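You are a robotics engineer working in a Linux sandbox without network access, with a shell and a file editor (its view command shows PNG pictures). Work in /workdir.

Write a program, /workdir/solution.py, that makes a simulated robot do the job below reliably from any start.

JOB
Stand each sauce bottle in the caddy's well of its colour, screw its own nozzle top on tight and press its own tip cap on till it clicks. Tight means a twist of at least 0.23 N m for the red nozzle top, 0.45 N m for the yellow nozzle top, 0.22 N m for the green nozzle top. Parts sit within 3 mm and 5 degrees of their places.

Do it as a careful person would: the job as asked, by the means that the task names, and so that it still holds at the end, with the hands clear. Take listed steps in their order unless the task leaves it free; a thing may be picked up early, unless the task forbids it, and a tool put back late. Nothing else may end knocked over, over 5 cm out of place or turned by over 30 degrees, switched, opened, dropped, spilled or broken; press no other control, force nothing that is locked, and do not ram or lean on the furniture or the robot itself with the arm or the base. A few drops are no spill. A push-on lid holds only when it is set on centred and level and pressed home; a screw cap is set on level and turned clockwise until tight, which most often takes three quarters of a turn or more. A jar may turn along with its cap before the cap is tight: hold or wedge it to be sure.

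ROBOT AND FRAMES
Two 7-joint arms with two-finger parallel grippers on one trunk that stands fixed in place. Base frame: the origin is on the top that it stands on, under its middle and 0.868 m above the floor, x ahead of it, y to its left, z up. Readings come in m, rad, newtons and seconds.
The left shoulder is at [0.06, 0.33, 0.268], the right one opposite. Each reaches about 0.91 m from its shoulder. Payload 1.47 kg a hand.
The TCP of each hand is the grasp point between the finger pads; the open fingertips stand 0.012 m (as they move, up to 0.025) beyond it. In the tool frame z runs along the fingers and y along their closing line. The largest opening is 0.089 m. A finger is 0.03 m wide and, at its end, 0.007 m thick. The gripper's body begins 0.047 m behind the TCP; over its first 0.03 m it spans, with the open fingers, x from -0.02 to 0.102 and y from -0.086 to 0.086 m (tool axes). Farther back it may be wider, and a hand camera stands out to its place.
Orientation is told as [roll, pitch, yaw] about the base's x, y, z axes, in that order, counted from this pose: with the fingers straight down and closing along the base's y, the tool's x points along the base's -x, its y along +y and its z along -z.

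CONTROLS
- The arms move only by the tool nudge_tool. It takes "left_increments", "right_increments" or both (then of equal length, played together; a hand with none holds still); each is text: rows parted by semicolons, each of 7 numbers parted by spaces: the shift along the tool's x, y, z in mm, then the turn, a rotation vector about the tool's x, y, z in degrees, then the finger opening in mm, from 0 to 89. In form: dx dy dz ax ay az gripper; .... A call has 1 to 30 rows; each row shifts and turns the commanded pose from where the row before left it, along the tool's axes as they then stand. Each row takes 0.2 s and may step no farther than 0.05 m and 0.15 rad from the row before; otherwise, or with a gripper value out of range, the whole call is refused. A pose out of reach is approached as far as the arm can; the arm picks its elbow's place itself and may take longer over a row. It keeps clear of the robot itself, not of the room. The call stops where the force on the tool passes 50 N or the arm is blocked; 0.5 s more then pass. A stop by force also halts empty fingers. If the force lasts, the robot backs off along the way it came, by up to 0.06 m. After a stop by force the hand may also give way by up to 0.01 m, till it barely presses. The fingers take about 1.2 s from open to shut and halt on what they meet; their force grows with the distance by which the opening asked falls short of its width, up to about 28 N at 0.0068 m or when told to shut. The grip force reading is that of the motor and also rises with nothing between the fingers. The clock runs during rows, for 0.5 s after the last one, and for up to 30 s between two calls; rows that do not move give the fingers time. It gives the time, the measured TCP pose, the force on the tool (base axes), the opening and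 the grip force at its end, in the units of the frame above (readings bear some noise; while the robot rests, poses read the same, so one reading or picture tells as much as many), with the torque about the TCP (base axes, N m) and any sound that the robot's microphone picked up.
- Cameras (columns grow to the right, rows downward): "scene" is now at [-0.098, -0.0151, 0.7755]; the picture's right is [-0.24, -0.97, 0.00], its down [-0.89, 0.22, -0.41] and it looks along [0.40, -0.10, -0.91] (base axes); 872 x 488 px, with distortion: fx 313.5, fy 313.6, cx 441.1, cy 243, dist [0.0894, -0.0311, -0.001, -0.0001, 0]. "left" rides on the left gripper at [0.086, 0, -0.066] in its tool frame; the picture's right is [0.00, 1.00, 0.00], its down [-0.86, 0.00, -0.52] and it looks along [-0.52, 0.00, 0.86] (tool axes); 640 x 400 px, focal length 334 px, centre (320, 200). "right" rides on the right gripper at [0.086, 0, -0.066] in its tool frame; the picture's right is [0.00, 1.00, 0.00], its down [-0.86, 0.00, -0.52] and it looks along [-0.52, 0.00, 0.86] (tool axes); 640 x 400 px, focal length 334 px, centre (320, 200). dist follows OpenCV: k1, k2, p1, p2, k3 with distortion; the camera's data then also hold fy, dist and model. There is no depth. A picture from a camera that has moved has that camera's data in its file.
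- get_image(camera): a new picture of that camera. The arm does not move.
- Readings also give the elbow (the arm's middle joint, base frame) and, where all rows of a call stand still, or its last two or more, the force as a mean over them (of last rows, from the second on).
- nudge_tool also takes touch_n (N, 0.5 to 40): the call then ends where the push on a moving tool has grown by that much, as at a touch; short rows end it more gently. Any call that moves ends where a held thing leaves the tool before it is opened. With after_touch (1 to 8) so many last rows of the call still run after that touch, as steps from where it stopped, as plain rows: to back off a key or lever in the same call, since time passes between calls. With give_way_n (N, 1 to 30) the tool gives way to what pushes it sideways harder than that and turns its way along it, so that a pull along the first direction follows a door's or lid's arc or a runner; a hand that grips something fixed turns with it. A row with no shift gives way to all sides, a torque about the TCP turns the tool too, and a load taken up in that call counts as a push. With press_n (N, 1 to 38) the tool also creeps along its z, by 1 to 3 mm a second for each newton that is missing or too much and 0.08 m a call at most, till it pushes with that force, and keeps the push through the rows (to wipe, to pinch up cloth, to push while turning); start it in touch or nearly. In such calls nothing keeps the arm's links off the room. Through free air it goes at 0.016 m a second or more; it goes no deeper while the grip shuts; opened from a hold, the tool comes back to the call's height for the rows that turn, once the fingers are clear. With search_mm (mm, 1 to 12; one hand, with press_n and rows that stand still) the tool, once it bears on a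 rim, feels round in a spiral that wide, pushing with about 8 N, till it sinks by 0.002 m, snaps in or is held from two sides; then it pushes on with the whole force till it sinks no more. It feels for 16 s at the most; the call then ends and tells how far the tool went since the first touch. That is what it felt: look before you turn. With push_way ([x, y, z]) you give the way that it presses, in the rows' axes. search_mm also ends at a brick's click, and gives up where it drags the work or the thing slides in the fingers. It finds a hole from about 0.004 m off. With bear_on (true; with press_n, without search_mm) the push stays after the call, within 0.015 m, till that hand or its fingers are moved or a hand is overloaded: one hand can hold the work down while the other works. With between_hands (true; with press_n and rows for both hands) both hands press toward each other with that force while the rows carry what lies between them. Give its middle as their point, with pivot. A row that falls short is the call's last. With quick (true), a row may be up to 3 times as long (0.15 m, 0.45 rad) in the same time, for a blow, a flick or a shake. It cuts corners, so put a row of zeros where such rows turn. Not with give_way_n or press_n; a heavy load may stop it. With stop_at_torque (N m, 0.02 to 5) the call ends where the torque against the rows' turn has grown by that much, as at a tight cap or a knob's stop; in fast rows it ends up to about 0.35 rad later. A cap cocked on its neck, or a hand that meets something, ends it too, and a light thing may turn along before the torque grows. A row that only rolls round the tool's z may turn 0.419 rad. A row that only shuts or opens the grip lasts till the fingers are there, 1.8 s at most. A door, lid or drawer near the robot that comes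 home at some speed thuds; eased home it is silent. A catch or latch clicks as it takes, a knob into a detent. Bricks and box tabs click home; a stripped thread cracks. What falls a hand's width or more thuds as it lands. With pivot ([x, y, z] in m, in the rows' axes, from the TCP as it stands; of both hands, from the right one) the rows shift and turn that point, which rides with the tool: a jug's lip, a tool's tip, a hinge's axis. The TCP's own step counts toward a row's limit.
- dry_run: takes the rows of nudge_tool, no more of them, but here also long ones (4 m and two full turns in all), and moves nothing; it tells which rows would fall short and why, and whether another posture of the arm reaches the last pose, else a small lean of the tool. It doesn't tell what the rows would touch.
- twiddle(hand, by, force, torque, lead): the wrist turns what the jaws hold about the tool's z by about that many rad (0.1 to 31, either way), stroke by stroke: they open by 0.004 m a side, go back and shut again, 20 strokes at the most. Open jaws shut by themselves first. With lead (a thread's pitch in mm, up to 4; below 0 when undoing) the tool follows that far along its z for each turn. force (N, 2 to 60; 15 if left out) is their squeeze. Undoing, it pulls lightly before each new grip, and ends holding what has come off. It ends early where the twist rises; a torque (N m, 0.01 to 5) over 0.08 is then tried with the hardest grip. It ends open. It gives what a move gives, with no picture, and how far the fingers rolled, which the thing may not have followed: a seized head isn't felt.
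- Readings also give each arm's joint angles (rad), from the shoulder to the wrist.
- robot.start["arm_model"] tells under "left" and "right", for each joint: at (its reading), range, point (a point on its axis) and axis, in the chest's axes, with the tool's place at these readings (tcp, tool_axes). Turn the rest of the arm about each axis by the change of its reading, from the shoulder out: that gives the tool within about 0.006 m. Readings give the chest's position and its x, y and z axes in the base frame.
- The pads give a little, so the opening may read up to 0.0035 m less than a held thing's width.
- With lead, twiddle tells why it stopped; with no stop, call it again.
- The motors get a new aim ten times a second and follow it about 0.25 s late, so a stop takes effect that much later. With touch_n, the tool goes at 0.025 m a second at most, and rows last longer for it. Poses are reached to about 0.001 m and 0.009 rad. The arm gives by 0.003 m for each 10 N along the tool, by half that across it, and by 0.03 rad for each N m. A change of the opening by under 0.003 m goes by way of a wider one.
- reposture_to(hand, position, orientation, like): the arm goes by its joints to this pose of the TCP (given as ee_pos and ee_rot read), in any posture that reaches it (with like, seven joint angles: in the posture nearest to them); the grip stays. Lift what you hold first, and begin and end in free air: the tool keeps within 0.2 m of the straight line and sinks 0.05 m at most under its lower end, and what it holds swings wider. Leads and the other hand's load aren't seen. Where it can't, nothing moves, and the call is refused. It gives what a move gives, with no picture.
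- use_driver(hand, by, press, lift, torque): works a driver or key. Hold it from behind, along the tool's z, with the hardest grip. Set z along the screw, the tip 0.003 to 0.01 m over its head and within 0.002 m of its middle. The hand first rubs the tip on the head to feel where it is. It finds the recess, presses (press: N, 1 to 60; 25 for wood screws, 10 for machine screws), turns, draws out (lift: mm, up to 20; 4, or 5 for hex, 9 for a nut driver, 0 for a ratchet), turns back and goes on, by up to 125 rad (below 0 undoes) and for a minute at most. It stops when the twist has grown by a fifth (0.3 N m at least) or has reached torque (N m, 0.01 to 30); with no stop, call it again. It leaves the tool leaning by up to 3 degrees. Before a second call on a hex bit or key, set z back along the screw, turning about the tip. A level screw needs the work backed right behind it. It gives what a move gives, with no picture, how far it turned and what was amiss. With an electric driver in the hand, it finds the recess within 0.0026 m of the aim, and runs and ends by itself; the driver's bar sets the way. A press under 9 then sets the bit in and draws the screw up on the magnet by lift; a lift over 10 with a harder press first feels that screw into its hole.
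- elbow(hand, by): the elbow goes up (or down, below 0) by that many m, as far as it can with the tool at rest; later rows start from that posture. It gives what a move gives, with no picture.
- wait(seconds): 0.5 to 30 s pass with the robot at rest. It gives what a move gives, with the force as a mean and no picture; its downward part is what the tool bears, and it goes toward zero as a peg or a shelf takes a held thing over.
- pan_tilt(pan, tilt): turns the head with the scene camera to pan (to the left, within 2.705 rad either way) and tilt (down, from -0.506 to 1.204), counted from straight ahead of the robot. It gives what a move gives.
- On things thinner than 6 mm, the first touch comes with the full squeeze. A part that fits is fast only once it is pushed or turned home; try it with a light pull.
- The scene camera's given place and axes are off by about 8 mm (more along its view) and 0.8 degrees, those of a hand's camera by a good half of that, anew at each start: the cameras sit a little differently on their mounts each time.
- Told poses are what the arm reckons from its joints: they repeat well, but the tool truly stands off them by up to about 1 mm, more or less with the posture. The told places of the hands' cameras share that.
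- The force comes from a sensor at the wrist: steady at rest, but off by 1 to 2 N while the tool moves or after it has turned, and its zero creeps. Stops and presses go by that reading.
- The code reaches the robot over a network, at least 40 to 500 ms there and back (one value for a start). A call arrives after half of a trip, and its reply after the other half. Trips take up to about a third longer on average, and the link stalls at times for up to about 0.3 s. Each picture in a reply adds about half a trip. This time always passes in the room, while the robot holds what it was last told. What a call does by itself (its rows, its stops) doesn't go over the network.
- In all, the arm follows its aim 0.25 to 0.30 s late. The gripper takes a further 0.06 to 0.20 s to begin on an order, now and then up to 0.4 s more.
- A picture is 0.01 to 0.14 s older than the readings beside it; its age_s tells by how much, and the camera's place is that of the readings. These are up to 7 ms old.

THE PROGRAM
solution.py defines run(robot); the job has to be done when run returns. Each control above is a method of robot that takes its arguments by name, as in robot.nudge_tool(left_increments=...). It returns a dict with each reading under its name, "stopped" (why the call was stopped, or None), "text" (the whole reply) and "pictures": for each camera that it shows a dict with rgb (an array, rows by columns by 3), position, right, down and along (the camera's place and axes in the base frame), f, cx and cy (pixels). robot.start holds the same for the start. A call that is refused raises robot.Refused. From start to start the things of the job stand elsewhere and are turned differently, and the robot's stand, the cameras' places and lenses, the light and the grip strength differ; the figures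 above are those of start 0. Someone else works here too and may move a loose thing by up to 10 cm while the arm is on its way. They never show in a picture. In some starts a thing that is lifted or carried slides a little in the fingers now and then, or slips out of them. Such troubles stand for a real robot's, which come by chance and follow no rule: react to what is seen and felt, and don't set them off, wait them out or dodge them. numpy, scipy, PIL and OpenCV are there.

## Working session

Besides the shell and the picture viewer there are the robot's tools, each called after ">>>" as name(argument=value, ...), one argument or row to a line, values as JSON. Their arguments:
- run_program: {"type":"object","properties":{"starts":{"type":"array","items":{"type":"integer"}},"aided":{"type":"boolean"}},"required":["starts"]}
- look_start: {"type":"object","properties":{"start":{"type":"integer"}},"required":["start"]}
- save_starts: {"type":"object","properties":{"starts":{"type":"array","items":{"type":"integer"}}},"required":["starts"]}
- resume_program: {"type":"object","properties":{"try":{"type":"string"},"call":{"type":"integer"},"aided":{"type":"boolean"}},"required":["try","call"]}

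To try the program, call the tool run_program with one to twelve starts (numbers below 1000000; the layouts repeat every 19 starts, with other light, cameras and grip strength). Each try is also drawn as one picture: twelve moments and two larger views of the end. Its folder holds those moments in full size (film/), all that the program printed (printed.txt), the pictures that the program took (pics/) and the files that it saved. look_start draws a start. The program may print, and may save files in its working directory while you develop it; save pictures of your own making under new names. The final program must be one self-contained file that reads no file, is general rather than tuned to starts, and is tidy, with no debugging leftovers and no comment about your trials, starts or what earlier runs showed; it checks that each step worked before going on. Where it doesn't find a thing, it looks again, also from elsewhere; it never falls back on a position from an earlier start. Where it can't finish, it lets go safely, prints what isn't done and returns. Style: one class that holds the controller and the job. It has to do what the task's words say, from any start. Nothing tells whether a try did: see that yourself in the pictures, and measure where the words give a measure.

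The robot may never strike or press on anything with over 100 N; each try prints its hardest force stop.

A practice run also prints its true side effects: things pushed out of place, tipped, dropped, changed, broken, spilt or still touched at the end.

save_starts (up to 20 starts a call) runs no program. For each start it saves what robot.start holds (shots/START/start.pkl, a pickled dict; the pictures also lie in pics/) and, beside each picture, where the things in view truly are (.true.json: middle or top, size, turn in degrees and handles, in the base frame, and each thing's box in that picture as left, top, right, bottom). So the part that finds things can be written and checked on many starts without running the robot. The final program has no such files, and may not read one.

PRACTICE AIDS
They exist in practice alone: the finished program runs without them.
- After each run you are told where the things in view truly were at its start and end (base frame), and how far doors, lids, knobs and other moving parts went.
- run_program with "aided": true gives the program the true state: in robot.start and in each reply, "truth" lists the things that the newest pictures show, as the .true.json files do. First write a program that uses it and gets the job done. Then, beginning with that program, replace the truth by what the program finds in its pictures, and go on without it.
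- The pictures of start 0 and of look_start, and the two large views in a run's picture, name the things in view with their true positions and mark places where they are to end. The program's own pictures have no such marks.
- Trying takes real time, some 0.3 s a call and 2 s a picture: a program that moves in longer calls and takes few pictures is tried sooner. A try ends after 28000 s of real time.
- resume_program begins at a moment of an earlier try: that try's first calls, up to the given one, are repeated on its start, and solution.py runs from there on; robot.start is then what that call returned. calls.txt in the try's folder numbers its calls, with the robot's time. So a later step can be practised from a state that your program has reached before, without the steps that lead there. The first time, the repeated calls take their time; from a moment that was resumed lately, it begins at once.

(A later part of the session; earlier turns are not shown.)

```bash
cd /workdir && sed -n 420,860p src/job.py
```

```text
            return [goal]
        return way_through(scattered(0.6)) or way_through(np.array(self.trail[hand][-10:])) or way_through(scattered(1.2))

    # ---------------------------------------------------------------- moves

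    def command(self, control, **arguments):
        """Calls a control, keeps its readings, and returns why it stopped early, if it did."""
        self.now = getattr(self.robot, control)(**arguments)
        sounds = self.now["text"].partition("heard:")[2]
        self.clicked |= "snap" in sounds or "click" in sounds
        stopped = self.now["stopped"]
        for hand, load in self.load.items():
            if load and self.width(hand) < load.width - 0.004:
                self.heed_slip(hand)
        return stopped

    def heed_slip(self, hand):
        """The fingers have closed farther: their load is gone, or it now hangs by a narrower place."""
        load = self.load[hand]
        self.now = self.robot.wait(seconds=1)
        if self.width(hand) < 0.003:
            self.load[hand] = None
            self.lose(load.part, self.tool(hand)[:3, 3])
            raise RuntimeError(f"the {self.name(load.part)} slipped out")
        load.foot = load.foot - self.tool(hand)[2, :3] * self.shapes[load.part.kind].height / 2
        load.width, load.firm = self.width(hand), False
        raise RuntimeError(f"the {self.name(load.part)} slid in the fingers")

    @staticmethod
    def row(step, opening):
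        values = np.r_[np.multiply(step[:3], 1000), np.degrees(step[3:]), 1000 * opening]
        return " ".join(f"{value:.3f}" for value in values)

    def nudge(self, hand, steps, **options):
        """Plays steps. Each is a shift (m) and a turn (rad) in the tool frame, or just a new opening."""
        rows = []
        for step in steps:
            if np.isscalar(step):
                self.opening[hand], step = step, np.zeros(6)
            rows.append(self.row(step, self.opening[hand]))
        for first in range(0, len(rows), 30):
            stopped = self.command("nudge_tool", **{hand + "_increments": "; ".join(rows[first:first + 30])}, **options)
            if stopped:
                return stopped
        return None

    def grip(self, hand, opening):
        if opening != self.opening[hand]:
            self.nudge(hand, [opening])

    def glide(self, hand, goal, step=0.03, touch=None):
        """Goes straight to a pose. With `touch` (N) it ends at a touch, and tells whether it did."""
        here = self.tool(hand)
        shift = (goal[:3, 3] - here[:3, 3]) @ here[:3, :3]
        turn = Rotation.from_matrix(here[:3, :3].T @ goal[:3, :3]).as_rotvec()
        count = int(max(length(shift) / step, length(turn) / 0.13)) + 1
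        steps = [np.r_[shift @ spin(turn * i / count), turn] / count for i in range(count)]
        if touch:
            return bool(self.nudge(hand, steps, touch_n=touch))
        stopped = self.nudge(hand, steps + [np.zeros(6)])
        if stopped:
            raise RuntimeError(stopped)
        return False

    def shift(self, hand, by, **options):
        return self.glide(hand, shifted(self.tool(hand), by), **options)

    def settle(self, hand, goal):
        """Goes to a pose and corrects until the foot of the load, or else the TCP, is exactly in place."""
        point = self.load[hand].foot[None] if self.load[hand] else np.zeros((1, 3))

        def error():
            return (moved(goal, point) - moved(self.tool(hand), point))[0]

        if length(error()) > 0.002 or np.abs(goal - self.tool(hand)).max() > 0.015:
            self.glide(hand, goal)
        for _ in range(3):
            if length(error() * (1, 1, 0.5)) > 0.0008:
                self.shift(hand, 0.7 * error())
        if length(error()) > 0.0025:
            raise RuntimeError("the arm fell short of its aim")

    def approach(self, hand, goal, step=0.005):
        """Feels its way to a pose and settles there."""
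        if self.glide(hand, goal, step, touch=5) and length(self.tool(hand)[:3, 3] - goal[:3, 3]) > 0.004:
            raise RuntimeError(f"the {hand} hand met something on its way down")
        self.settle(hand, goal)

    def rise(self, hand, level=TRANSIT_HEIGHT + 0.02):
        """Lifts the hand straight up until it and its load are above the level."""
        gripper = self.hand_balls(self.width(hand), self.load[hand])
        for _ in range(3):
            goal = self.hovering(self.tool(hand), gripper, level)
            if goal[2, 3] - self.tool(hand)[2, 3] < 0.008:
                return
            self.glide(hand, goal)
        if self.hovering(self.tool(hand), gripper, TRANSIT_HEIGHT)[2, 3] > self.tool(hand)[2, 3]:
            self.reposture(hand, self.trail[hand][-1])

    def reposture(self, hand, goal, splits=3):
        """Goes straight to a posture by the joints; a step that is refused is done in halves."""
        tool = self.tool_at(hand, goal)[0]
        angles = Rotation.from_matrix(tool[:3, :3] @ DOWNWARD).as_euler("xyz")
        try:
            stopped = self.command("reposture_to", hand=hand, position=tool[:3, 3].tolist(),
                                   orientation=angles.tolist(), like=goal.tolist())
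        except self.robot.Refused:
            if not splits:
                raise
            for q in ((self.joints(hand) + goal) / 2, goal):
                self.reposture(hand, q, splits - 1)
        else:
            if stopped:
                raise RuntimeError(stopped)

    def travel(self, hand, goal):
        """Takes the arm to a posture, above everything on the table."""
        self.rise(hand)
        route = self.route(hand, goal)
        if route is None:
            raise RuntimeError(f"no free way for the {hand} arm")
        for stop in route:
            start = self.joints(hand)
            count = int((np.abs(stop - start) / (1.2, 0.8, 1.2, 1, 1.2, 1.2, 2.5)).max()) + 1
            for q in np.linspace(start, stop, count + 1)[1:]:
                self.reposture(hand, q)
            self.trail[hand].append(stop)

    def in_reach(self, hand, way):
        """Asks the robot whether it can follow a way down from where it hovers, and back."""
        here = self.tool(hand)
        down, turn = np.r_[(way.goal[:3, 3] - here[:3, 3]) @ here[:3, :3], 0, 0, 0], way.swing * np.eye(6)[5]
        rows = "; ".join(self.row(step, way.opening) for step in (down, turn, -turn, -down))
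        return "fall short" not in self.robot.dry_run(**{hand + "_increments": rows})["text"]

    def hover(self, hand, ways):
        """Goes to the upper end of the best of the ways down that can be followed, and returns that way."""
        load, failure, tried = self.load[hand], "there is no room for the hand", []
        for way in ways:
            if len(tried) < 5 and all(np.abs(way.q - q).max() > 0.5 for q in tried):
                tried.append(way.q)
                try:
                    if np.abs(way.q - self.joints(hand)).max() > 0.02:
                        self.travel(hand, way.q)
                    if self.in_reach(hand, way):
                        return way
                except self.failures as trouble:
                    if self.load[hand] is not load:
                        raise
                    failure = str(trouble)
        raise RuntimeError(failure)

    def park(self, hand):
        """Takes an empty hand up and out to its own side."""
        arm = self.arms[hand]
        azimuth = 1.1 * arm.side
        goal = pose(arm.shoulder + (0.4 * np.cos(azimuth), 0.4 * np.sin(azimuth), 0.08), facing(azimuth + np.pi))
        if length(goal[:3, 3] - self.tool(hand)[:3, 3]) > 0.05:
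            seed = np.array([[azimuth * arm.axes[0, 2], -0.2, 0, 2.1, 0, 1.2, 0]])
            self.travel(hand, self.solve(hand, goal[None], seed, 30)[0][0])

    # ---------------------------------------------------------------- pictures

    def snap(self, camera):
        self.command("wait", seconds=0.5)
        return self.digest(camera, self.robot.get_image(camera=camera)["pictures"][camera])

    def digest(self, camera, picture):
        """Turns a picture into a view: its camera, its colour masks and their edges."""
        lens = np.array([[picture["f"], 0, picture["cx"] - 0.5],
                         [0, picture.get("fy", picture["f"]), picture["cy"] - 0.5], [0, 0, 1]])
        image = picture["rgb"].astype(np.float32) / 255
        if "dist" in picture:
            image = cv2.undistort(image, lens, np.array(picture["dist"], float))
        image = cv2.GaussianBlur(image, (0, 0), 0.7)
        for tolerance in (0.3, 0.12):  # white balance on what is nearly grey
            pixels = image[::4, ::4].reshape(-1, 3)
            value = pixels.max(1)
            grey = pixels[(np.ptp(pixels, axis=1) < tolerance * value) & (value > 0.25) & (value < 0.95)]
            if len(grey) > 200:
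                image = image / np.median(grey / grey.mean(1, keepdims=True), 0)
        hue, saturation, value = cv2.split(cv2.cvtColor(image, cv2.COLOR_RGB2HSV))
        hue = np.where(hue > 270, hue - 360, hue)
        axes = Rotation.from_matrix(np.c_[picture["right"], picture["down"], picture["along"]]).as_matrix()
        view = Record(camera=camera, lens=lens, told=pose(picture["position"], axes), size=hue.shape,
                      masks={}, edges={}, edge_distance={}, brightness=value, grain=self.grain(image),
                      wood=((hue > 22) & (hue < 39) & (saturation > 0.25) & (saturation < 0.6)).astype(np.uint8))
        for colour, (low, high, least, weights) in COLOURS.items():
            mask = ((hue > low) & (hue < high) & (saturation > least) & (saturation * value > 0.05)).astype(np.uint8)
            edges = self.edges(mask, image @ np.float32(weights))
            blank = np.ones(view.size, np.uint8)
            blank[tuple(np.rint(edges[:, ::-1]).astype(int).T)] = 0
            view.masks[colour], view.edges[colour] = mask, edges
            view.edge_distance[colour] = cv2.distanceTransform(blank, cv2.DIST_L2, 3)
        return view

    @staticmethod
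    def grain(image):
        """Two maps that tell for each pixel how clear an edge lies there and, as twice its angle, which way."""
        down, right = np.gradient(cv2.GaussianBlur(np.sqrt(image), (0, 0), 0.6), axis=(0, 1))
        parts = np.array([right ** 2 - down ** 2, 2 * right * down]).sum(3)
        strength = np.sqrt(np.hypot(*parts))
        peak = cv2.dilate(strength, np.ones((5, 5))) + 1e-6
        return parts / peak / (peak + FAINT_EDGE)

    @staticmethod
    def edges(mask, strength):
        """The mask's outline to a fraction of a pixel: where the colour's strength is halfway down."""
        contours = [c[:, 0] for c in cv2.findContours(mask, cv2.RETR_LIST, cv2.CHAIN_APPROX_NONE)[0] if len(c) > 10]
        points = np.vstack(contours + [np.zeros((0, 2), int)])
        points = points[((points > 3) & (points < np.subtract(mask.shape[::-1], 4))).all(1)]
        slopes = np.dstack(np.gradient(cv2.GaussianBlur(mask.astype(np.float32), (0, 0), 1.5))[::-1])
        outward = -slopes[points[:, 1], points[:, 0]]
        outward /= length(outward)[:, None] + 1e-9
        samples = points[:, None] + np.arange(-2.75, 3.5, 0.5)[:, None] * outward[:, None]
        profiles = map_coordinates(strength, [samples[..., 1], samples[..., 0]], order=1)
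        inside, outside = profiles[:, :3].max(1), profiles[:, -3:].min(1)
        shares = (profiles - outside[:, None]) / np.maximum(inside - outside, 1e-3)[:, None]
        offsets = shares.clip(0, 1).sum(1) / 2 - 3
        return (points + offsets[:, None] * outward)[(inside - outside > 0.04) & (np.abs(offsets) < 2.5)]

    def eye(self, view):
        return view.told @ self.mounts.get(view.camera, np.eye(4))

    def project(self, view, points):
        """Pixels of points, and whether each lies in the picture."""
        eye = self.eye(view)
        local = (points - eye[:3, 3]) @ eye[:3, :3] @ view.lens.T
        pixels = local[..., :2] / np.maximum(local[..., 2:], 0.01)
        inside = ((pixels > 4) & (pixels < np.subtract(view.size[::-1], 5))).all(-1)
        return pixels, inside & (local[..., 2] > 0.01)

    def rays(self, view, pixels, eye=None):
        eye = self.eye(view) if eye is None else eye
        rays = np.c_[pixels, np.ones(len(pixels))] @ np.linalg.inv(view.lens).T @ eye[:3, :3].T
        return eye[:3, 3], rays / length(rays)[:, None]

    def on_level(self, view, pixels, height, eye=None):
        """Where pixels lie on a level plane."""
        origin, rays = self.rays(view, pixels, eye)
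        return origin + rays * ((height - origin[2]) / np.minimum(rays[:, 2:], -1e-3))

    def overhead(self, view, mask, height):
        """A mask as a map of a level plane, as far as the view of it is steep."""
        cells = np.dstack(np.indices(MAP_SIZE)) * MAP_CELL + MAP_CORNER
        pixels, inside = self.project(view, np.dstack([cells, np.full(MAP_SIZE, height)]))
        steep = length(cells - view.told[:2, 3]) < 1.3 * (view.told[2, 3] - height)
        return cv2.remap(mask.astype(np.float32), pixels.astype(np.float32), None, cv2.INTER_LINEAR) * (inside & steep)

    def uncertainty(self, view, point):
        """How far off a place that is taken from this view may be."""
        distance = length(point - view.told[:3, 3])
        if view.camera in self.mounts:
            return 0.006 * distance ** 2 / max(view.told[2, 3] - point[2], 0.05)
        return 0.008 + 0.016 * distance if view.camera == "scene" else 0.005 + 0.012 * distance

    # ---------------------------------------------------------------- finding the parts

    @staticmethod
    def model_shape(kind):
        """A part's sizes, and a table of signed distances from it by radius and height."""
        outline = np.array(OUTLINES[kind]) / 1000
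        radius, height = outline.max(0)
        polygon = np.float32(np.vstack([outline, outline[::-1] * (-1, 1)]) * 1000)
        table = [[-cv2.pointPolygonTest(polygon, (1000 * r, 1000 * h), True) / 1000
                  for h in np.arange(-SHAPE_MARGIN, height + SHAPE_MARGIN, SHAPE_CELL)]
                 for r in np.arange(0, radius + SHAPE_MARGIN, SHAPE_CELL)]
        return Record(outline=outline, rims=outline[list(RIMS[kind])], radius=radius, height=height, table=np.array(table))

    def circles(self, part):
        """Points round the part at each corner of its outline."""
        across = np.linalg.svd(part.axis[None])[2][1:]
        outline = self.shapes[part.kind].outline
        ring = np.c_[np.cos(YAWS), np.sin(YAWS)] @ across
        return part.foot + outline[:, 1, None, None] * part.axis + outline[:, 0, None, None] * ring

    def silhouette(self, view, parts):
        mask = np.zeros(view.size, np.uint8)
        for part in parts:
            pixels = self.project(view, self.circles(part))[0].clip(-3000, 3000)
            for pair in zip(pixels, pixels[1:]):
                cv2.fillConvexPoly(mask, cv2.convexHull(np.int32(16 * np.vstack(pair))), 1, shift=4)
        return mask

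    def in_view(self, view, part):
        return self.project(view, self.circles(part))[1].mean()

    def should_show(self, view, part):
        """Whether a part lies in the picture with nothing standing before it."""
        line_of_sight = np.linspace(self.middle(part), view.told[:3, 3], 60)
        return self.in_view(view, part) > 0.6 and self.distance_to_things(line_of_sight, [part]).min() > 0.004

    def agreement(self, view, parts):
        """From 0 to 1, how well the picture bears out these parts of one colour, as far as it takes them in."""
        mask, colour = self.silhouette(view, parts), parts[0].colour
        outline = (mask - cv2.erode(mask, np.ones((3, 3))))[5:-5, 5:-5] > 0
        if outline.sum() < 12:
            return 0.0
        along_edges = (view.edge_distance[colour][5:-5, 5:-5][outline] < 2.2).mean()
        filled = (cv2.dilate(view.masks[colour], np.ones((3, 3)))[mask > 0]).mean()
        return min(along_edges, filled / 0.9)

    def misses(self, part, origin, rays):
        """The angle by which each ray passes the part; negative where it cuts through it."""
        shape = self.shapes[part.kind]
        depths = rays @ (self.middle(part) - origin)
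        span = shape.height / 2 + shape.radius
        for _ in range(3):
            tried = depths[:, None] + np.linspace(-span, span, 21)
            offsets = origin - part.foot + tried[..., None] * rays[:, None]
            along = offsets @ part.axis
            across = np.sqrt(np.maximum((offsets ** 2).sum(2) - along ** 2, 0))
            gaps = map_coordinates(shape.table, np.array([across, along + SHAPE_MARGIN]) / SHAPE_CELL,
                                   order=1, mode="nearest")
            depths = tried[np.arange(len(rays)), gaps.argmin(1)]
            span /= 10
        return gaps.min(1) / np.maximum(depths, 0.02)

    def fit(self, parts, views, motions):
        """Copies of parts of one colour, moved so that their joint outline lies on the edges in the views.
        Each motion is a shift and a turn about the foot, of the size to expect, for all parts or for each."""
        motions = np.broadcast_to(np.reshape(motions, (len(motions), -1, 6)), (len(motions), len(parts), 6))

        def displaced(x):
            return [Record(kind=part.kind, colour=part.colour, foot=part.foot + step[:3], axis=spin(step[3:]) @ part.axis)
                    for part, step in zip(parts, np.tensordot(x, motions, 1))]

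        def offsets(some, view, pixels):
            origin, rays = self.rays(view, pixels)
            return view.lens[0, 0] * np.min([self.misses(part, origin, rays) for part in some], 0) + EDGE_LOSS

        chosen, widest = [], 3.0
        for view in views:
            gate = 3 + view.lens[0, 0] * length(motions[..., :3]).max() / length(parts[-1].foot - view.told[:3, 3])
            mask, pixels = self.silhouette(view, parts), view.edges[parts[0].colour]
            apart = cv2.distanceTransform(mask, cv2.DIST_L2, 3) + cv2.distanceTransform(1 - mask, cv2.DIST_L2, 3)
            pixels = pixels[apart[tuple(np.rint(pixels[:, ::-1]).astype(int).T)] < 1.5 * gate]
            if len(pixels) >= 10:
                chosen.append((view, pixels[::1 + len(pixels) // 250]))
                widest = max(widest, gate)
        if not chosen:
            return displaced(np.zeros(len(motions)))
        return displaced(adjust(lambda x: np.hstack([offsets(displaced(x), *pair) for pair in chosen]),
                                np.ones(len(motions)), np.r_[np.geomspace(widest, 1, 7), 1, 1]))

    def guesses(self, view, part, blob):
        """The likeliest ways for the part to rest on the table and make this blob. Once lost, it may have fallen."""
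        shape, pixels = self.shapes[part.kind], np.argwhere(blob)[:, ::-1]
        centre, guesses = pixels.mean(0, keepdims=True), []
        tilts = [] if part.lost_at is None else FALLEN_TILTS[part.kind]
        for axis in [UP] + [facing(yaw, tilt) @ -UP for tilt in tilts for yaw in YAWS[::2]]:
            middle = 0.4 * shape.height * axis
            height = middle[2] - (shape.outline @ (-length(axis[:2]), axis[2])).min()
            height += self.ground(self.on_level(view, centre, height + BOARD_HEIGHT / 2)[0])
            guess = Record(kind=part.kind, colour=part.colour, axis=axis, foot=self.on_level(view, centre, height)[0] - middle)
            if min(length(guess.foot - arm.shoulder) for arm in self.arms.values()) > 0.9:
                break
            for _ in range(2):
                drawn = np.argwhere(self.silhouette(view, [guess]))[:, ::-1]
                if not 0.45 < len(pixels) / (len(drawn) + 1) < 1.6:
                    break
                guess.foot = guess.foot + np.subtract(*self.on_level(view, np.vstack([centre, drawn.mean(0)]), height))
            else:
                if self.caddy_distance(guess.foot + middle) > 0:
                    guesses.append(guess)
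        return sorted(guesses, key=lambda guess: -self.overlap(view, guess, blob))[:4]

    def overlap(self, view, part, blob):
        drawn = self.silhouette(view, [part]) > 0
        return (drawn & blob).sum() / (drawn | blob).sum()

    def mistaken(self, view, guess):
        """Whether a guess lies on a larger part of its colour, of which only a bit may be in sight."""
        larger = [part for part in self.parts.values() if part.colour == guess.colour and part.foot is not None
                  and self.shapes[part.kind].radius > self.shapes[guess.kind].radius]
        drawn = self.silhouette(view, [guess]) > 0
        return (cv2.dilate(self.silhouette(view, larger), np.ones((5, 5)))[drawn] > 0).sum() > 0.8 * drawn.sum()

    def refine(self, view, guess):
        """Fits a part that rests on the table to a view, and scores the result."""
        turn = 0.15 * UP * (abs(guess.axis[2]) < 0.9)
        middle = guess.axis * self.shapes[guess.kind].height / 2
        guess = self.fit([guess], [view], np.vstack([0.005 * np.eye(6)[:2], np.r_[np.cross(middle, turn), turn]]))[0]
        guess.score = self.agreement(view, [guess]) * min(1, self.in_view(view, guess) / 0.7)
        guess.score *= not self.mistaken(view, guess)
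        return guess

    def hollow(self, view, cap):
        """Whether the upper end of a standing cap shows its hole."""
        upper = cap.foot + self.shapes["cap"].height * UP * (cap.axis[2] > 0)
        pixels = self.project(view, upper + np.multiply.outer((0.002, 0.0068), facing(YAWS)[:, :, 0]))[0]
        inner, outer = map_coordinates(view.brightness, [pixels[..., 1], pixels[..., 0]], order=1).mean(1)
        return inner < 0.75 * outer

    def sight(self, view, part):
        """Looks for a loose part in a view and takes its place from there where that is the better one.
        Tells whether it was seen."""
        seen = []
        if part.foot is not None and self.in_view(view, part) > 0.3:
            seen = [guess for guess in [self.refine(view, part)] if guess.score > 0.5]
        if not seen or seen[0].score < 0.75 or (part.lost_at is not None and not part.sure):
            _, labels, sizes, _ = cv2.connectedComponentsWithStats(view.masks[part.colour])
            for label in 1 + np.flatnonzero(sizes[1:, cv2.CC_STAT_AREA] > 20):
                for guess in self.guesses(view, part, labels == label):
                    guess = self.refine(view, guess)
                    guess.score = min(guess.score, self.overlap(view, guess, labels == label) + 0.15)
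                    if guess.score > 0.8 and (part.foot is None or length(guess.foot - part.foot) < 0.2
                                              or (not part.sure and guess.score > part.score)):
                        seen.append(guess)
        if not seen:
            return False
        found = max(seen, key=lambda guess: guess.score + (0.3 * self.agreement(part.view, [guess]) if part.view else 0))
        error = self.uncertainty(view, found.foot) / found.score ** 2
        if part.kind == "cap" and part.lost_at is not None:  # its outline does not tell one end from the other
            way_up = part.axis
            if abs(found.axis[2]) > 0.9 and length(found.foot - view.told[:3, 3]) < 0.4:
                way_up = -UP if self.hollow(view, found) else UP
            if found.axis @ way_up < -0.3:
                found.foot, found.axis = found.foot + self.shapes["cap"].height * found.axis, -found.axis
        part.sure = (part.foot is not None and length(found.foot - part.foot) < 2 * (error + part.error)
                     and found.axis @ part.axis > 0.97)
        if not part.sure or error < 1.3 * part.error:
            part.foot, part.axis, part.error, part.score, part.view = found.foot, found.axis, error, found.score, view
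        return True

    @staticmethod
    def lose(part, place):
        part.stage, part.foot, part.lost_at, part.sure, part.view = "loose", None, place, False, None

    def notice(self, view):
        """Takes from a view what it shows of the wells, the board and the loose parts; returns those parts."""
        if self.main not in self.mounts:
            self.wells.update(self.rings(view))
        elif view.camera == self.main:
            wood = np.uint8(self.overhead(view, view.wood, 0.006) > 0.5)
            self.board |= cv2.morphologyEx(wood, cv2.MORPH_OPEN, np.ones((12, 12))) > 0
            if self.board.any():
                filled = cv2.morphologyEx(np.uint8(self.board), cv2.MORPH_CLOSE, np.ones((41, 41)))
                self.board_distance = distance_transform_edt(1 - filled) * MAP_CELL
        too_small = "cap" if view.camera == "scene" else None
        return [part for part in self.parts.values()
```

```bash
cd /workdir && sed -n 860,1290p src/job.py
```

```text
        return [part for part in self.parts.values()
                if part.stage == "loose" and part.kind != too_small and self.sight(view, part)]

    def creases(self, part, eye):
        """Points on the rims and flanks of a part that are seen from a place, and the way each edge runs."""
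        shape = self.shapes[part.kind]
        rise = (eye - part.foot) @ part.axis
        front = eye - part.foot - rise * part.axis
        distance = length(front)
        frame = np.array([front / distance, np.cross(part.axis, front / distance), part.axis])
        edges = []  # rows of radius, angle and height, and their changes along the edge
        for radius, height in shape.rims:
            edges += [(radius, angle, height, 0, 1, 0) for angle in np.arange(-np.pi, np.pi, 0.001 / radius)]
        for low, high in zip(shape.outline, shape.outline[1:]):
            widening, climb = high - low
            for radius, height in np.linspace(low, high, int(length(high - low) / 0.001) + 2)[1:-1]:
                cosine = (radius + widening / (climb + 1e-9) * (rise - height)) / distance
                if abs(cosine) < 1:
                    edges += [(radius, side * np.arccos(cosine), height, widening, 0, climb) for side in (-1, 1)]
        radius, angle, height, outward, around, upward = np.transpose(edges)
        cos, sin = np.cos(angle), np.sin(angle)
        points = np.c_[radius * cos, radius * sin, height]
        ways = np.c_[outward * cos - around * sin, outward * sin + around * cos, upward]
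        sights = points + np.linspace(0.01, 0.4, 20)[:, None, None] * ((distance, 0, rise) - points)
        gaps = map_coordinates(shape.table, np.array([length(sights[..., :2]), sights[..., 2] + SHAPE_MARGIN]) / SHAPE_CELL,
                               order=1, mode="nearest")
        seen = gaps.min(0) > -0.0003
        return part.foot + points[seen] @ frame, (ways / length(ways)[:, None])[seen] @ frame

    def contrast(self, view, points, ways):
        """From 0 to 1, how clearly the picture shows an edge through each point that runs the given way."""
        pixels, inside = self.project(view, points)
        along = self.project(view, points + 0.0005 * ways)[0] - pixels
        angles = 2 * bearing(along)
        cos, sin = (map_coordinates(part, [pixels[..., 1], pixels[..., 0]], order=1) for part in view.grain)
        return -(cos * np.cos(angles) + sin * np.sin(angles)) * inside

    def gauge(self, hand, view):
        """Measures how the load lies between the fingers now: it may have slid or turned there."""
        load, tool = self.load[hand], self.tool(hand)
        pad = np.array([0, 0, 0.01])
        spread = np.array([0.005, 0.001, 0.006, 0.12])  # shifts along the tool's axes, turn about the closing line
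        points, ways = self.creases(self.carried(hand, np.eye(4)), (self.eye(view)[:3, 3] - tool[:3, 3]) @ tool[:3, :3])
        inside = self.project(view, moved(tool, points))[1]
        points, ways = points[inside], ways[inside]
        if len(points) < 30:
            return 0.0

        def motions(slides):
            turns = spin(slides[:, 3:] * spread[3] * (0, 1, 0))
            return pose(slides[:, :3] * spread[:3] + pad - turns @ pad, turns)

        def costs(slides, count):
            poses, few = tool @ motions(slides.T), slice(None, None, 1 + len(points) // count)
            contrasts = self.contrast(view, moved(poses, points[few]), ways[few] @ poses[:, :3, :3].transpose(0, 2, 1))
            doubt = 0.05 * np.sqrt(length(slides[[0, 2]].T)) + 0.06 * np.sqrt(np.abs(slides[3]))
            return doubt - contrasts.mean(1)

        trials = self.random.normal(size=(9000, 4)).clip(-3, 3)
        trials[:500] *= (0.1, 1, 0.1, 0.1)
        trials[:3000, 3] *= 0.02
        rough = np.hstack([costs(some.T, 70) for some in np.array_split(trials, 18)])
        best = differential_evolution(costs, [(-3.5, 3.5)] * 4, args=(250,), strategy="randtobest1bin", maxiter=70, tol=0,
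                                      init=trials[np.argsort(rough)[:100]], recombination=0.95,
                                      polish=False, vectorized=True, updating="deferred", seed=0)
        motion = motions(best.x[None])[0]
        load.foot, load.axis = moved(motion, load.foot[None])[0] * (1, 0, 1), motion[:3, :3] @ load.axis
        return -best.fun

    # ---------------------------------------------------------------- finding the caddy

    def rings(self, view):
        """The centres of the wells' coloured rings that a view shows."""
        radii = np.hypot(*np.mgrid[-21:22, -21:22]) * MAP_CELL
        bands = [np.abs(radii - RING_RADIUS - apart) < MAP_CELL for apart in (0, -0.007, 0.007)]
        kernel = np.float32(sum(sign * band / band.sum() for sign, band in zip((1, -1, -1), bands)))
        found = {}
        for colour, mask in view.masks.items():
            match = cv2.filter2D(self.overhead(view, mask, CADDY_HEIGHT), -1, kernel)
            if match.max() > 0.5:
                found[colour] = MAP_CORNER + MAP_CELL * np.array(np.unravel_index(match.argmax(), MAP_SIZE))
        return found

    def ring_offsets(self, view, pixels, centre, eye=None):
        """How far pixels lie from the nearer edge of a ring, in pixels."""
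        points = self.on_level(view, pixels, CADDY_HEIGHT, eye)
        apart = np.abs(length(points[:, :2] - centre) - RING_RADIUS) - RING_HALF_WIDTH
        return apart * view.lens[0, 0] / length(points - view.told[:3, 3])

    def ring_pixels(self, view, colour, centre):
        pixels = view.edges[colour]
        return pixels[np.abs(length(self.on_level(view, pixels, CADDY_HEIGHT)[:, :2] - centre) - RING_RADIUS) < 0.007]

    def calibrate(self, views):
        """Finds the wells and the main camera's true mount together, from views from several sides."""
        sightings = [(view, colour, centre) for view in views for colour, centre in self.rings(view).items()]
        centres = [[centre for _, seen, centre in sightings if seen == colour] for colour in COLOURS]
        if min(map(len, centres)) < 2 or len(sightings) < 7:
            raise RuntimeError("the wells were not seen from enough sides")
        wells = np.array([np.mean(some, 0) for some in centres])
        edges = [(view, self.ring_pixels(view, colour, centre), list(COLOURS).index(colour))
                 for view, colour, centre in sightings]

        def offsets(x):
            return np.hstack([self.ring_offsets(view, pixels, (wells + x[6:].reshape(3, 2))[index],
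                                                view.told @ pose(x[:3], spin(x[3:6]))) for view, pixels, index in edges])

        x = adjust(offsets, [0.005] * 3 + [0.01] * 3 + [0.005] * 6, np.geomspace(12, 0.7, 25))
        if np.median(np.abs(offsets(x))) > 0.7:
            raise RuntimeError("the views of the wells disagree")
        self.mounts[self.main] = pose(x[:3], spin(x[3:6]))
        self.wells = dict(zip(COLOURS, wells + x[6:].reshape(3, 2)))

    def track_caddy(self, views):
        """Follows the caddy, with all that stands in it, if it has moved."""
        def carried(points, x):
            return (points - middle) @ spin(x[2] * UP)[:2, :2].T + middle + x[:2]

        def carry(x):
            self.wells = {colour: carried(centre, x) for colour, centre in self.wells.items()}
            for part in self.parts.values():
                if part.stage in ("set", "home"):
                    part.foot = np.r_[carried(part.foot[:2], x), part.foot[2]]

        pairs = np.array([(self.wells[colour], centre) for colour, centre in max(map(self.rings, views), key=len).items()])
        if len(pairs) >= 2:
            middle, spans = pairs[:, 0].mean(0), pairs[-1] - pairs[0]
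            if np.ptp(length(spans)) < 0.005 and length(pairs[:, 1] - pairs[:, 0]).max() > 0.004:
                carry(np.r_[pairs[:, 1].mean(0) - middle, wrapped(bearing(spans[1]) - bearing(spans[0]))])
        middle = np.mean(list(self.wells.values()), 0)
        edges = [(view, self.ring_pixels(view, colour, centre), centre)
                 for view in views for colour, centre in self.wells.items()]

        def offsets(x):
            return np.hstack([self.ring_offsets(view, pixels, carried(centre, x)) for view, pixels, centre in edges])

        x = adjust(offsets, (0.002, 0.002, 0.01), np.geomspace(4, 0.7, 8))
        if (np.abs(offsets(x)) < 1).sum() < 120:
            raise RuntimeError("the caddy is not where it was")
        carry(x)

    def stack(self, colour):
        """The parts that stand in a well, from the bottom up."""
        return [part for part in self.parts.values() if part.colour == colour and part.stage in ("set", "home")]

    def place_for(self, part, height):
        """The point at this height over a part's well, or over what stands in it."""
        stack = self.stack(part.colour)
        return np.r_[stack[-1].foot[:2] if stack else self.wells[part.colour], height]

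    def measure(self, colour, views):
        """Measures a well and what stands in it. The uppermost part may sit higher or lower than thought."""
        self.track_caddy(views)
        stack = self.stack(colour)
        if stack:
            motions = np.zeros((4, len(stack), 6))
            motions[:3, :, :3] = np.diag([0.003, 0.003, 0.001])[:, None]
            motions[3, -1, 2] = 0.004 * (len(stack) > 1)
            fitted = self.fit(stack, views, motions)
            if max(self.agreement(view, fitted) for view in views) < 0.35:
                raise RuntimeError(f"the {self.name(stack[-1])} is not seen in its place")
            for part, seen in zip(stack, fitted):
                part.foot = seen.foot - UP * (fitted[0].foot[2] - SEAT["bottle"])

    # ---------------------------------------------------------------- looking round

    def view_from(self, hand, goals):
        """A view from the best of these tool poses."""
        self.park(HANDS[hand == "left"])
        self.hover(hand, self.descents(hand, goals, self.width(hand)))
        return self.snap(hand)

    def look_at(self, point):
        """Looks at a place on the table from above, with the hand turned another way than it is now."""
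        for hand in sorted(HANDS, key=lambda hand: length(self.arms[hand].shoulder - point) - 0.3 * (hand == self.main)):
            rotations = facing(heading(self.tool(hand)) + self.random.uniform(1.3, 2 * np.pi - 1.3, 8))
            try:
                self.notice(self.view_from(hand, pose(point * (1, 1, 0) + 0.25 * UP + 0.06 * rotations[:, :, 0], rotations)))
                return
            except self.failures:
                continue

    def search(self, done):
        """Looks over the table from one place after another until `done` says so."""
        if not done():
            self.notice(self.snap("scene"))
        for turn in (np.pi, np.pi / 2, -np.pi / 2):
            for angle, reach in STATIONS:
                for hand in (self.main, self.helper):
                    if done():
                        return True
                    arm = self.arms[hand]
                    azimuth = angle * arm.side
                    position = arm.shoulder + (reach * np.cos(azimuth), reach * np.sin(azimuth), 0.03)
                    try:
                        self.notice(self.view_from(hand, pose(position, facing(azimuth + turn + 0.3 * FAN))))
                    except self.failures:
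                        continue
        return done()

    def find(self, part):
        """Looks for a loose part until two views agree on it: first where it was, then all over the table."""
        for attempt in range(8):
            if part.sure:
                return
            if part.foot is None and (part.lost_at is None or attempt >= 3):
                if not self.search(lambda: part.foot is not None):
                    break
            self.look_at(part.lost_at if part.foot is None else part.foot)
            if attempt % 3 == 2 and part.foot is not None and not part.sure:
                self.lose(part, part.foot)
        if not part.sure:
            raise LookupError(f"the {self.name(part)} was not found")

    def survey(self):
        """Finds the caddy, calibrates the main hand's camera on its rings, and finds the parts."""
        for camera, picture in self.robot.start["pictures"].items():
            self.notice(self.digest(camera, picture))
        if not self.search(lambda: len(self.wells) == len(COLOURS)):
            raise RuntimeError("the caddy was not found")
        middle = np.mean(list(self.wells.values()), 0)
        self.main, self.helper = sorted(HANDS, key=lambda hand: length(self.arms[hand].shoulder[:2] - middle))
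        outward = bearing(middle - self.arms[self.main].shoulder[:2])
        views = []
        for turn, height in ((-2.1, 0.3), (-0.7, 0.23), (0.7, 0.23), (2.1, 0.3)):
            yaw = outward + np.pi + turn
            position = np.r_[middle + 0.04 * facing(yaw)[:2, 0], height]
            views.append(self.view_from(self.main, pose(position, facing(yaw + 0.2 * FAN))))
            self.notice(views[-1])
        self.calibrate(views)
        for view in views:
            self.notice(view)
        self.search(lambda: all(part.foot is not None for part in self.parts.values()))
        for part in self.parts.values():
            if part.foot is not None and part.error > 0.01:
                self.look_at(part.foot)

    # ---------------------------------------------------------------- picking and placing

    @staticmethod
    def name(part):
        return f"{part.colour} {NAMES[part.kind]}"

    def room_for(self, part):
        """The opening with which the fingers go round a part."""
        return 2 * self.shapes[part.kind].radius + 0.02

    def grasps(self, part, rough=False):
        """Tool poses that pinch a part across its axis, with the fingertips clear of the table.
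        Rough grasps, good enough to get it out of a corner, may also be askew or off its middle."""
        upright, shape = abs(part.axis[2]) > 0.9, self.shapes[part.kind]
        yaws = YAWS if upright else bearing(part.axis) + np.array([0, np.pi])
        pinches, offsets, leans = (PINCH if part.axis[2] > 0.9 else FALLEN_PINCH)[part.kind], 0, LEANS
        if rough and part.kind == "bottle" and not upright:
            yaws, pinches = np.add.outer(yaws, (-0.25, 0, 0.25)), np.linspace(0.02, 0.13, 5)
        elif rough:
            yaws, offsets, leans = bearing(part.axis) + YAWS, (-0.01, 0, 0.01), LEANS[:2] + LEANS[4::2]
        yaws, leans, pinches, offsets = (grid.ravel() for grid in np.meshgrid(yaws, leans, pinches, offsets))
        rotations, tip = facing(yaws, leans), fingertip(2 * shape.radius)
        across = np.cross(rotations[:, :, 1], UP)
        for arm in self.arms.values():  # close by an arm's base, a small part is taken with the pads' inner edge
            outward = (part.foot - arm.shoulder) * (1, 1, 0)
            if part.kind != "bottle" and length(outward) < 0.15 and not rough:
                offsets = 0.007 * np.sign(across @ outward)
        positions = part.foot + pinches[:, None] * part.axis + offsets[:, None] * across - rotations[:, :, 2] * (tip - 0.014)
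        lowest = positions[:, 2] + rotations[:, 2, 2] * tip - 0.015 * np.abs(rotations[:, 2, 0])
        return pose(positions + np.maximum(self.ground(part.foot) + 0.003 - lowest, 0)[:, None] * UP, rotations)

    @staticmethod
    def standable(kind, lean):
        low, high, tilt = STANDING[kind]
        return low - tilt <= lean <= high + tilt

    @staticmethod
    def mountable(kind, lean):
        """Whether a part that is upright at this lean of the hand can be put in its place from that grasp."""
        return STANDING[kind][0] <= lean <= STANDING[kind][1] if kind == "bottle" else abs(lean) < 0.1

    def ways_to(self, hand, part, purpose, skip=()):
        """Ways to a grasp of a part, the best first. From the most exacting to the least, the purpose is
        to "mount" it, to "stand" it up, to "move" it as it lies, or to "free" it from a corner."""
        suits = {"mount": self.mountable, "stand": self.standable}.get(purpose)

        def lean(goal):
            return pitch((part.axis if suits else UP) @ goal[:3, :3])

        def skew(goal):
            return abs(part.axis @ goal[:3, 1])

        goals = [goal for goal in self.grasps(part, rough=purpose == "free") if not suits or suits(part.kind, lean(goal))]
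        level = max(TRANSIT_HEIGHT, self.circles(part)[..., 2].max()) + 0.02
        ways = (self.descents(hand, goals, self.room_for(part), level, [part, *skip])
                or self.descents(hand, [goal for goal in goals if skew(goal) < 0.01],
                                 self.room_for(part) - 0.01, level, [part, *skip]))
        return sorted(ways, key=lambda way: way.cost + 1.5 * abs(lean(way.goal)) + 2 * skew(way.goal))

    def handy(self, part, purpose):
        """Whether the main hand has an easy way to a part, with some to spare."""
        return any(way.effort < EASY - 0.3 for way in self.ways_to(self.main, part, purpose))

    def placings(self, hand, foot, yaws=YAWS):
        """Tool poses that stand the load upright with its foot at a place."""
        load = self.load[hand]
        rotations = facing(yaws, pitch(load.axis))
        return pose(foot - rotations @ load.foot, rotations)

    def restings(self, hand, spot, righted, yaws=YAWS):
        """Tool poses that put the load on the table: as it lay before, or righted as far as the hand can lean."""
        load = self.load[hand]
        low, high, _ = STANDING[load.part.kind]
        halfway = (low + high) / 2
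        lean = np.clip(wrapped(pitch(load.axis) - halfway) + halfway, low, high) if righted else load.lean
        points = self.circles(self.carried(hand, np.eye(4))).reshape(-1, 3)
        gripper, upward = self.hand_balls(self.width(hand)), facing(0, lean)[2]
        lowest = min((points @ upward).min(), (gripper[:, :3] @ upward - gripper[:, 3]).min() - 0.001)
        rotations = facing(yaws, lean)
        return pose((spot - rotations @ points.mean(0)) * (1, 1, 0) - lowest * UP, rotations)

    def carried(self, hand, tool):
        """The load as it lies when the tool is at this pose."""
        load = self.load[hand]
        return Record(kind=load.part.kind, foot=moved(tool, load.foot[None])[0], axis=tool[:3, :3] @ load.axis)

    def seize(self, hand, part, goal, firmly=True):
        """Goes down round a part, shuts the fingers and lifts it. Tells whether it was there as expected."""
        opening = self.opening[hand]
        try:
            self.approach(hand, goal)
            self.grip(hand, 0)
        except RuntimeError as trouble:
            print(f"Trouble: {trouble}.")
        width, tool = self.width(hand), self.tool(hand)
        if self.opening[hand] or width < 0.005 or (firmly and not self.grips(hand, part)):
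            self.grip(hand, opening)
            self.lose(part, part.foot)
            return False
        foot, axis = np.array([part.foot - tool[:3, 3], part.axis]) @ tool[:3, :3] * (1, not firmly, 1)
        self.load[hand] = Record(part=part, foot=foot, axis=axis, width=width, firm=firmly, lean=pitch(tool[2, :3]))
        part.stage, part.foot = "held", None
        self.rise(hand)
        return True

    def grips(self, hand, part):
        """Whether the shut fingers stand as far apart as a part is wide."""
        return abs(self.width(hand) - 2 * self.shapes[part.kind].radius + 0.001) < 0.004

    def pick(self, hand, part, way, firmly):
        """Takes a loose part, if it is still where the way down leads. Tells whether it did."""
        planned, axis = part.foot, part.axis
        gripper = self.hand_balls(way.opening)
        self.grip(hand, way.opening)
        above = self.hovering(way.goal, gripper, self.circles(part)[..., 2].max() + 0.012)
        for stop in (None, above) if way.hover[2, 3] - above[2, 3] > 0.04 else (above,):
            if stop is not None:
                self.glide(hand, shifted(stop, part.foot - planned))
            view = self.snap(hand)
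            if not any(part is seen for seen in self.notice(view)) and self.should_show(view, part):
                self.lose(part, part.foot)
            if part.foot is None or length(part.foot - planned) > 0.012 or part.axis @ axis < 0.99:
                return False
            goal = shifted(way.goal, part.foot - planned)
            line = np.linspace(self.tool(hand), goal, 6)
            postures = self.solve(hand, line, np.linspace(self.joints(hand), way.low_q, 6), 8)[0]
            if self.clearance(hand, postures, gripper, skip=[part]).min() < -0.002:
                return False
        if length(shifted(above, part.foot - planned)[:2, 3] - self.tool(hand)[:2, 3]) > 0.002:
            self.glide(hand, shifted(above, part.foot - planned))
        return self.seize(hand, part, goal, firmly)

    def take(self, part, hands, purpose, limit=np.inf):
        """Picks a loose part up with the first of the hands that has a way to it; returns that hand or None.
        When that fails more than once, the best ways are passed over."""
        for attempt in range(6):
            self.find(part)
            for hand in hands:
                self.park(HANDS[hand == "left"])
                self.rise(hand)
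                ways = [way for way in self.ways_to(hand, part, purpose) if way.effort < limit]
                try:
                    way = self.hover(hand, ways[max(attempt - 1, 0) * len(ways) // 10:])
                    break
                except self.failures:
                    continue
            else:
                return None
            if self.pick(hand, part, way, firmly=purpose != "free"):
                return hand
        raise RuntimeError(f"the {self.name(part)} could not be picked up")

    def grope(self, part):
        """Feels for a lost part in its own place, into which it may have fallen. Tells whether it took it from there."""
        hand, stack = self.main, self.stack(part.colour)
        part.foot, part.axis, part.error = self.place_for(part, PERCH[part.kind]), UP, 0.001
        try:
            self.park(self.helper)
            way = self.hover(hand, self.ways_to(hand, part, "mount", stack))
            self.grip(hand, way.opening)
            return self.seize(hand, part, way.goal)
        except self.failures:
            part.foot = None
            return False

    def release(self, hand, stage):
        """Lets go of the load where it is and lifts the hand off it."""
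        part, left = self.load[hand].part, self.carried(hand, self.tool(hand))
        self.load[hand] = None
        if stage != "loose":
            part.stage, part.foot, part.axis, part.error = stage, left.foot, UP, 0.001
        elif left.axis[2] > 0.995 and left.foot[2] < 0.004:
            part.stage, part.foot, part.axis, part.error, part.view = stage, left.foot * (1, 1, 0), UP, 0.003, None
        else:
            self.lose(part, left.foot)
            part.axis = left.axis
        self.grip(hand, self.room_for(part))
        self.rise(hand, 0.21)

    def open_spots(self, hand):
        """Open places on the table that are easy for the main hand and within reach of this one, the best first."""
        shoulder, wells = self.arms[self.main].shoulder, np.array(list(self.wells.values()))
        spots = np.dstack(np.meshgrid(np.arange(shoulder[0], wells[:, 0].max() + 0.03, 0.015),
                                      shoulder[1] + np.arange(-0.4, 0.55, 0.015), 0)).reshape(-1, 3)
        spots = spots[length(spots[:, :2] - self.arms[hand].shoulder[:2]) < 0.6]
        room = [self.caddy_distance(spots) - 0.04, self.on_map(self.board_distance, spots) + 0.03,
                length(spots) - 0.1, length(spots[:, :2] - shoulder[:2]) - 0.18,
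                length(spots[:, :2] - self.arms[self.helper].shoulder[:2]) - 0.18]
        for part in self.parts.values():
            if part.foot is not None:
                margin = {"bottle": 0.07, "top": 0.02, "cap": 0.01}[part.kind]
                room.append(cdist(spots[:, :2], self.circles(part).mean(1)[:, :2]).min(1) - margin)
        merit = np.minimum(np.min(room, 0), 0.08) - 0.03 * length(spots - self.tool(self.main)[:3, 3])
        if self.load[hand].part.kind == "bottle":
```

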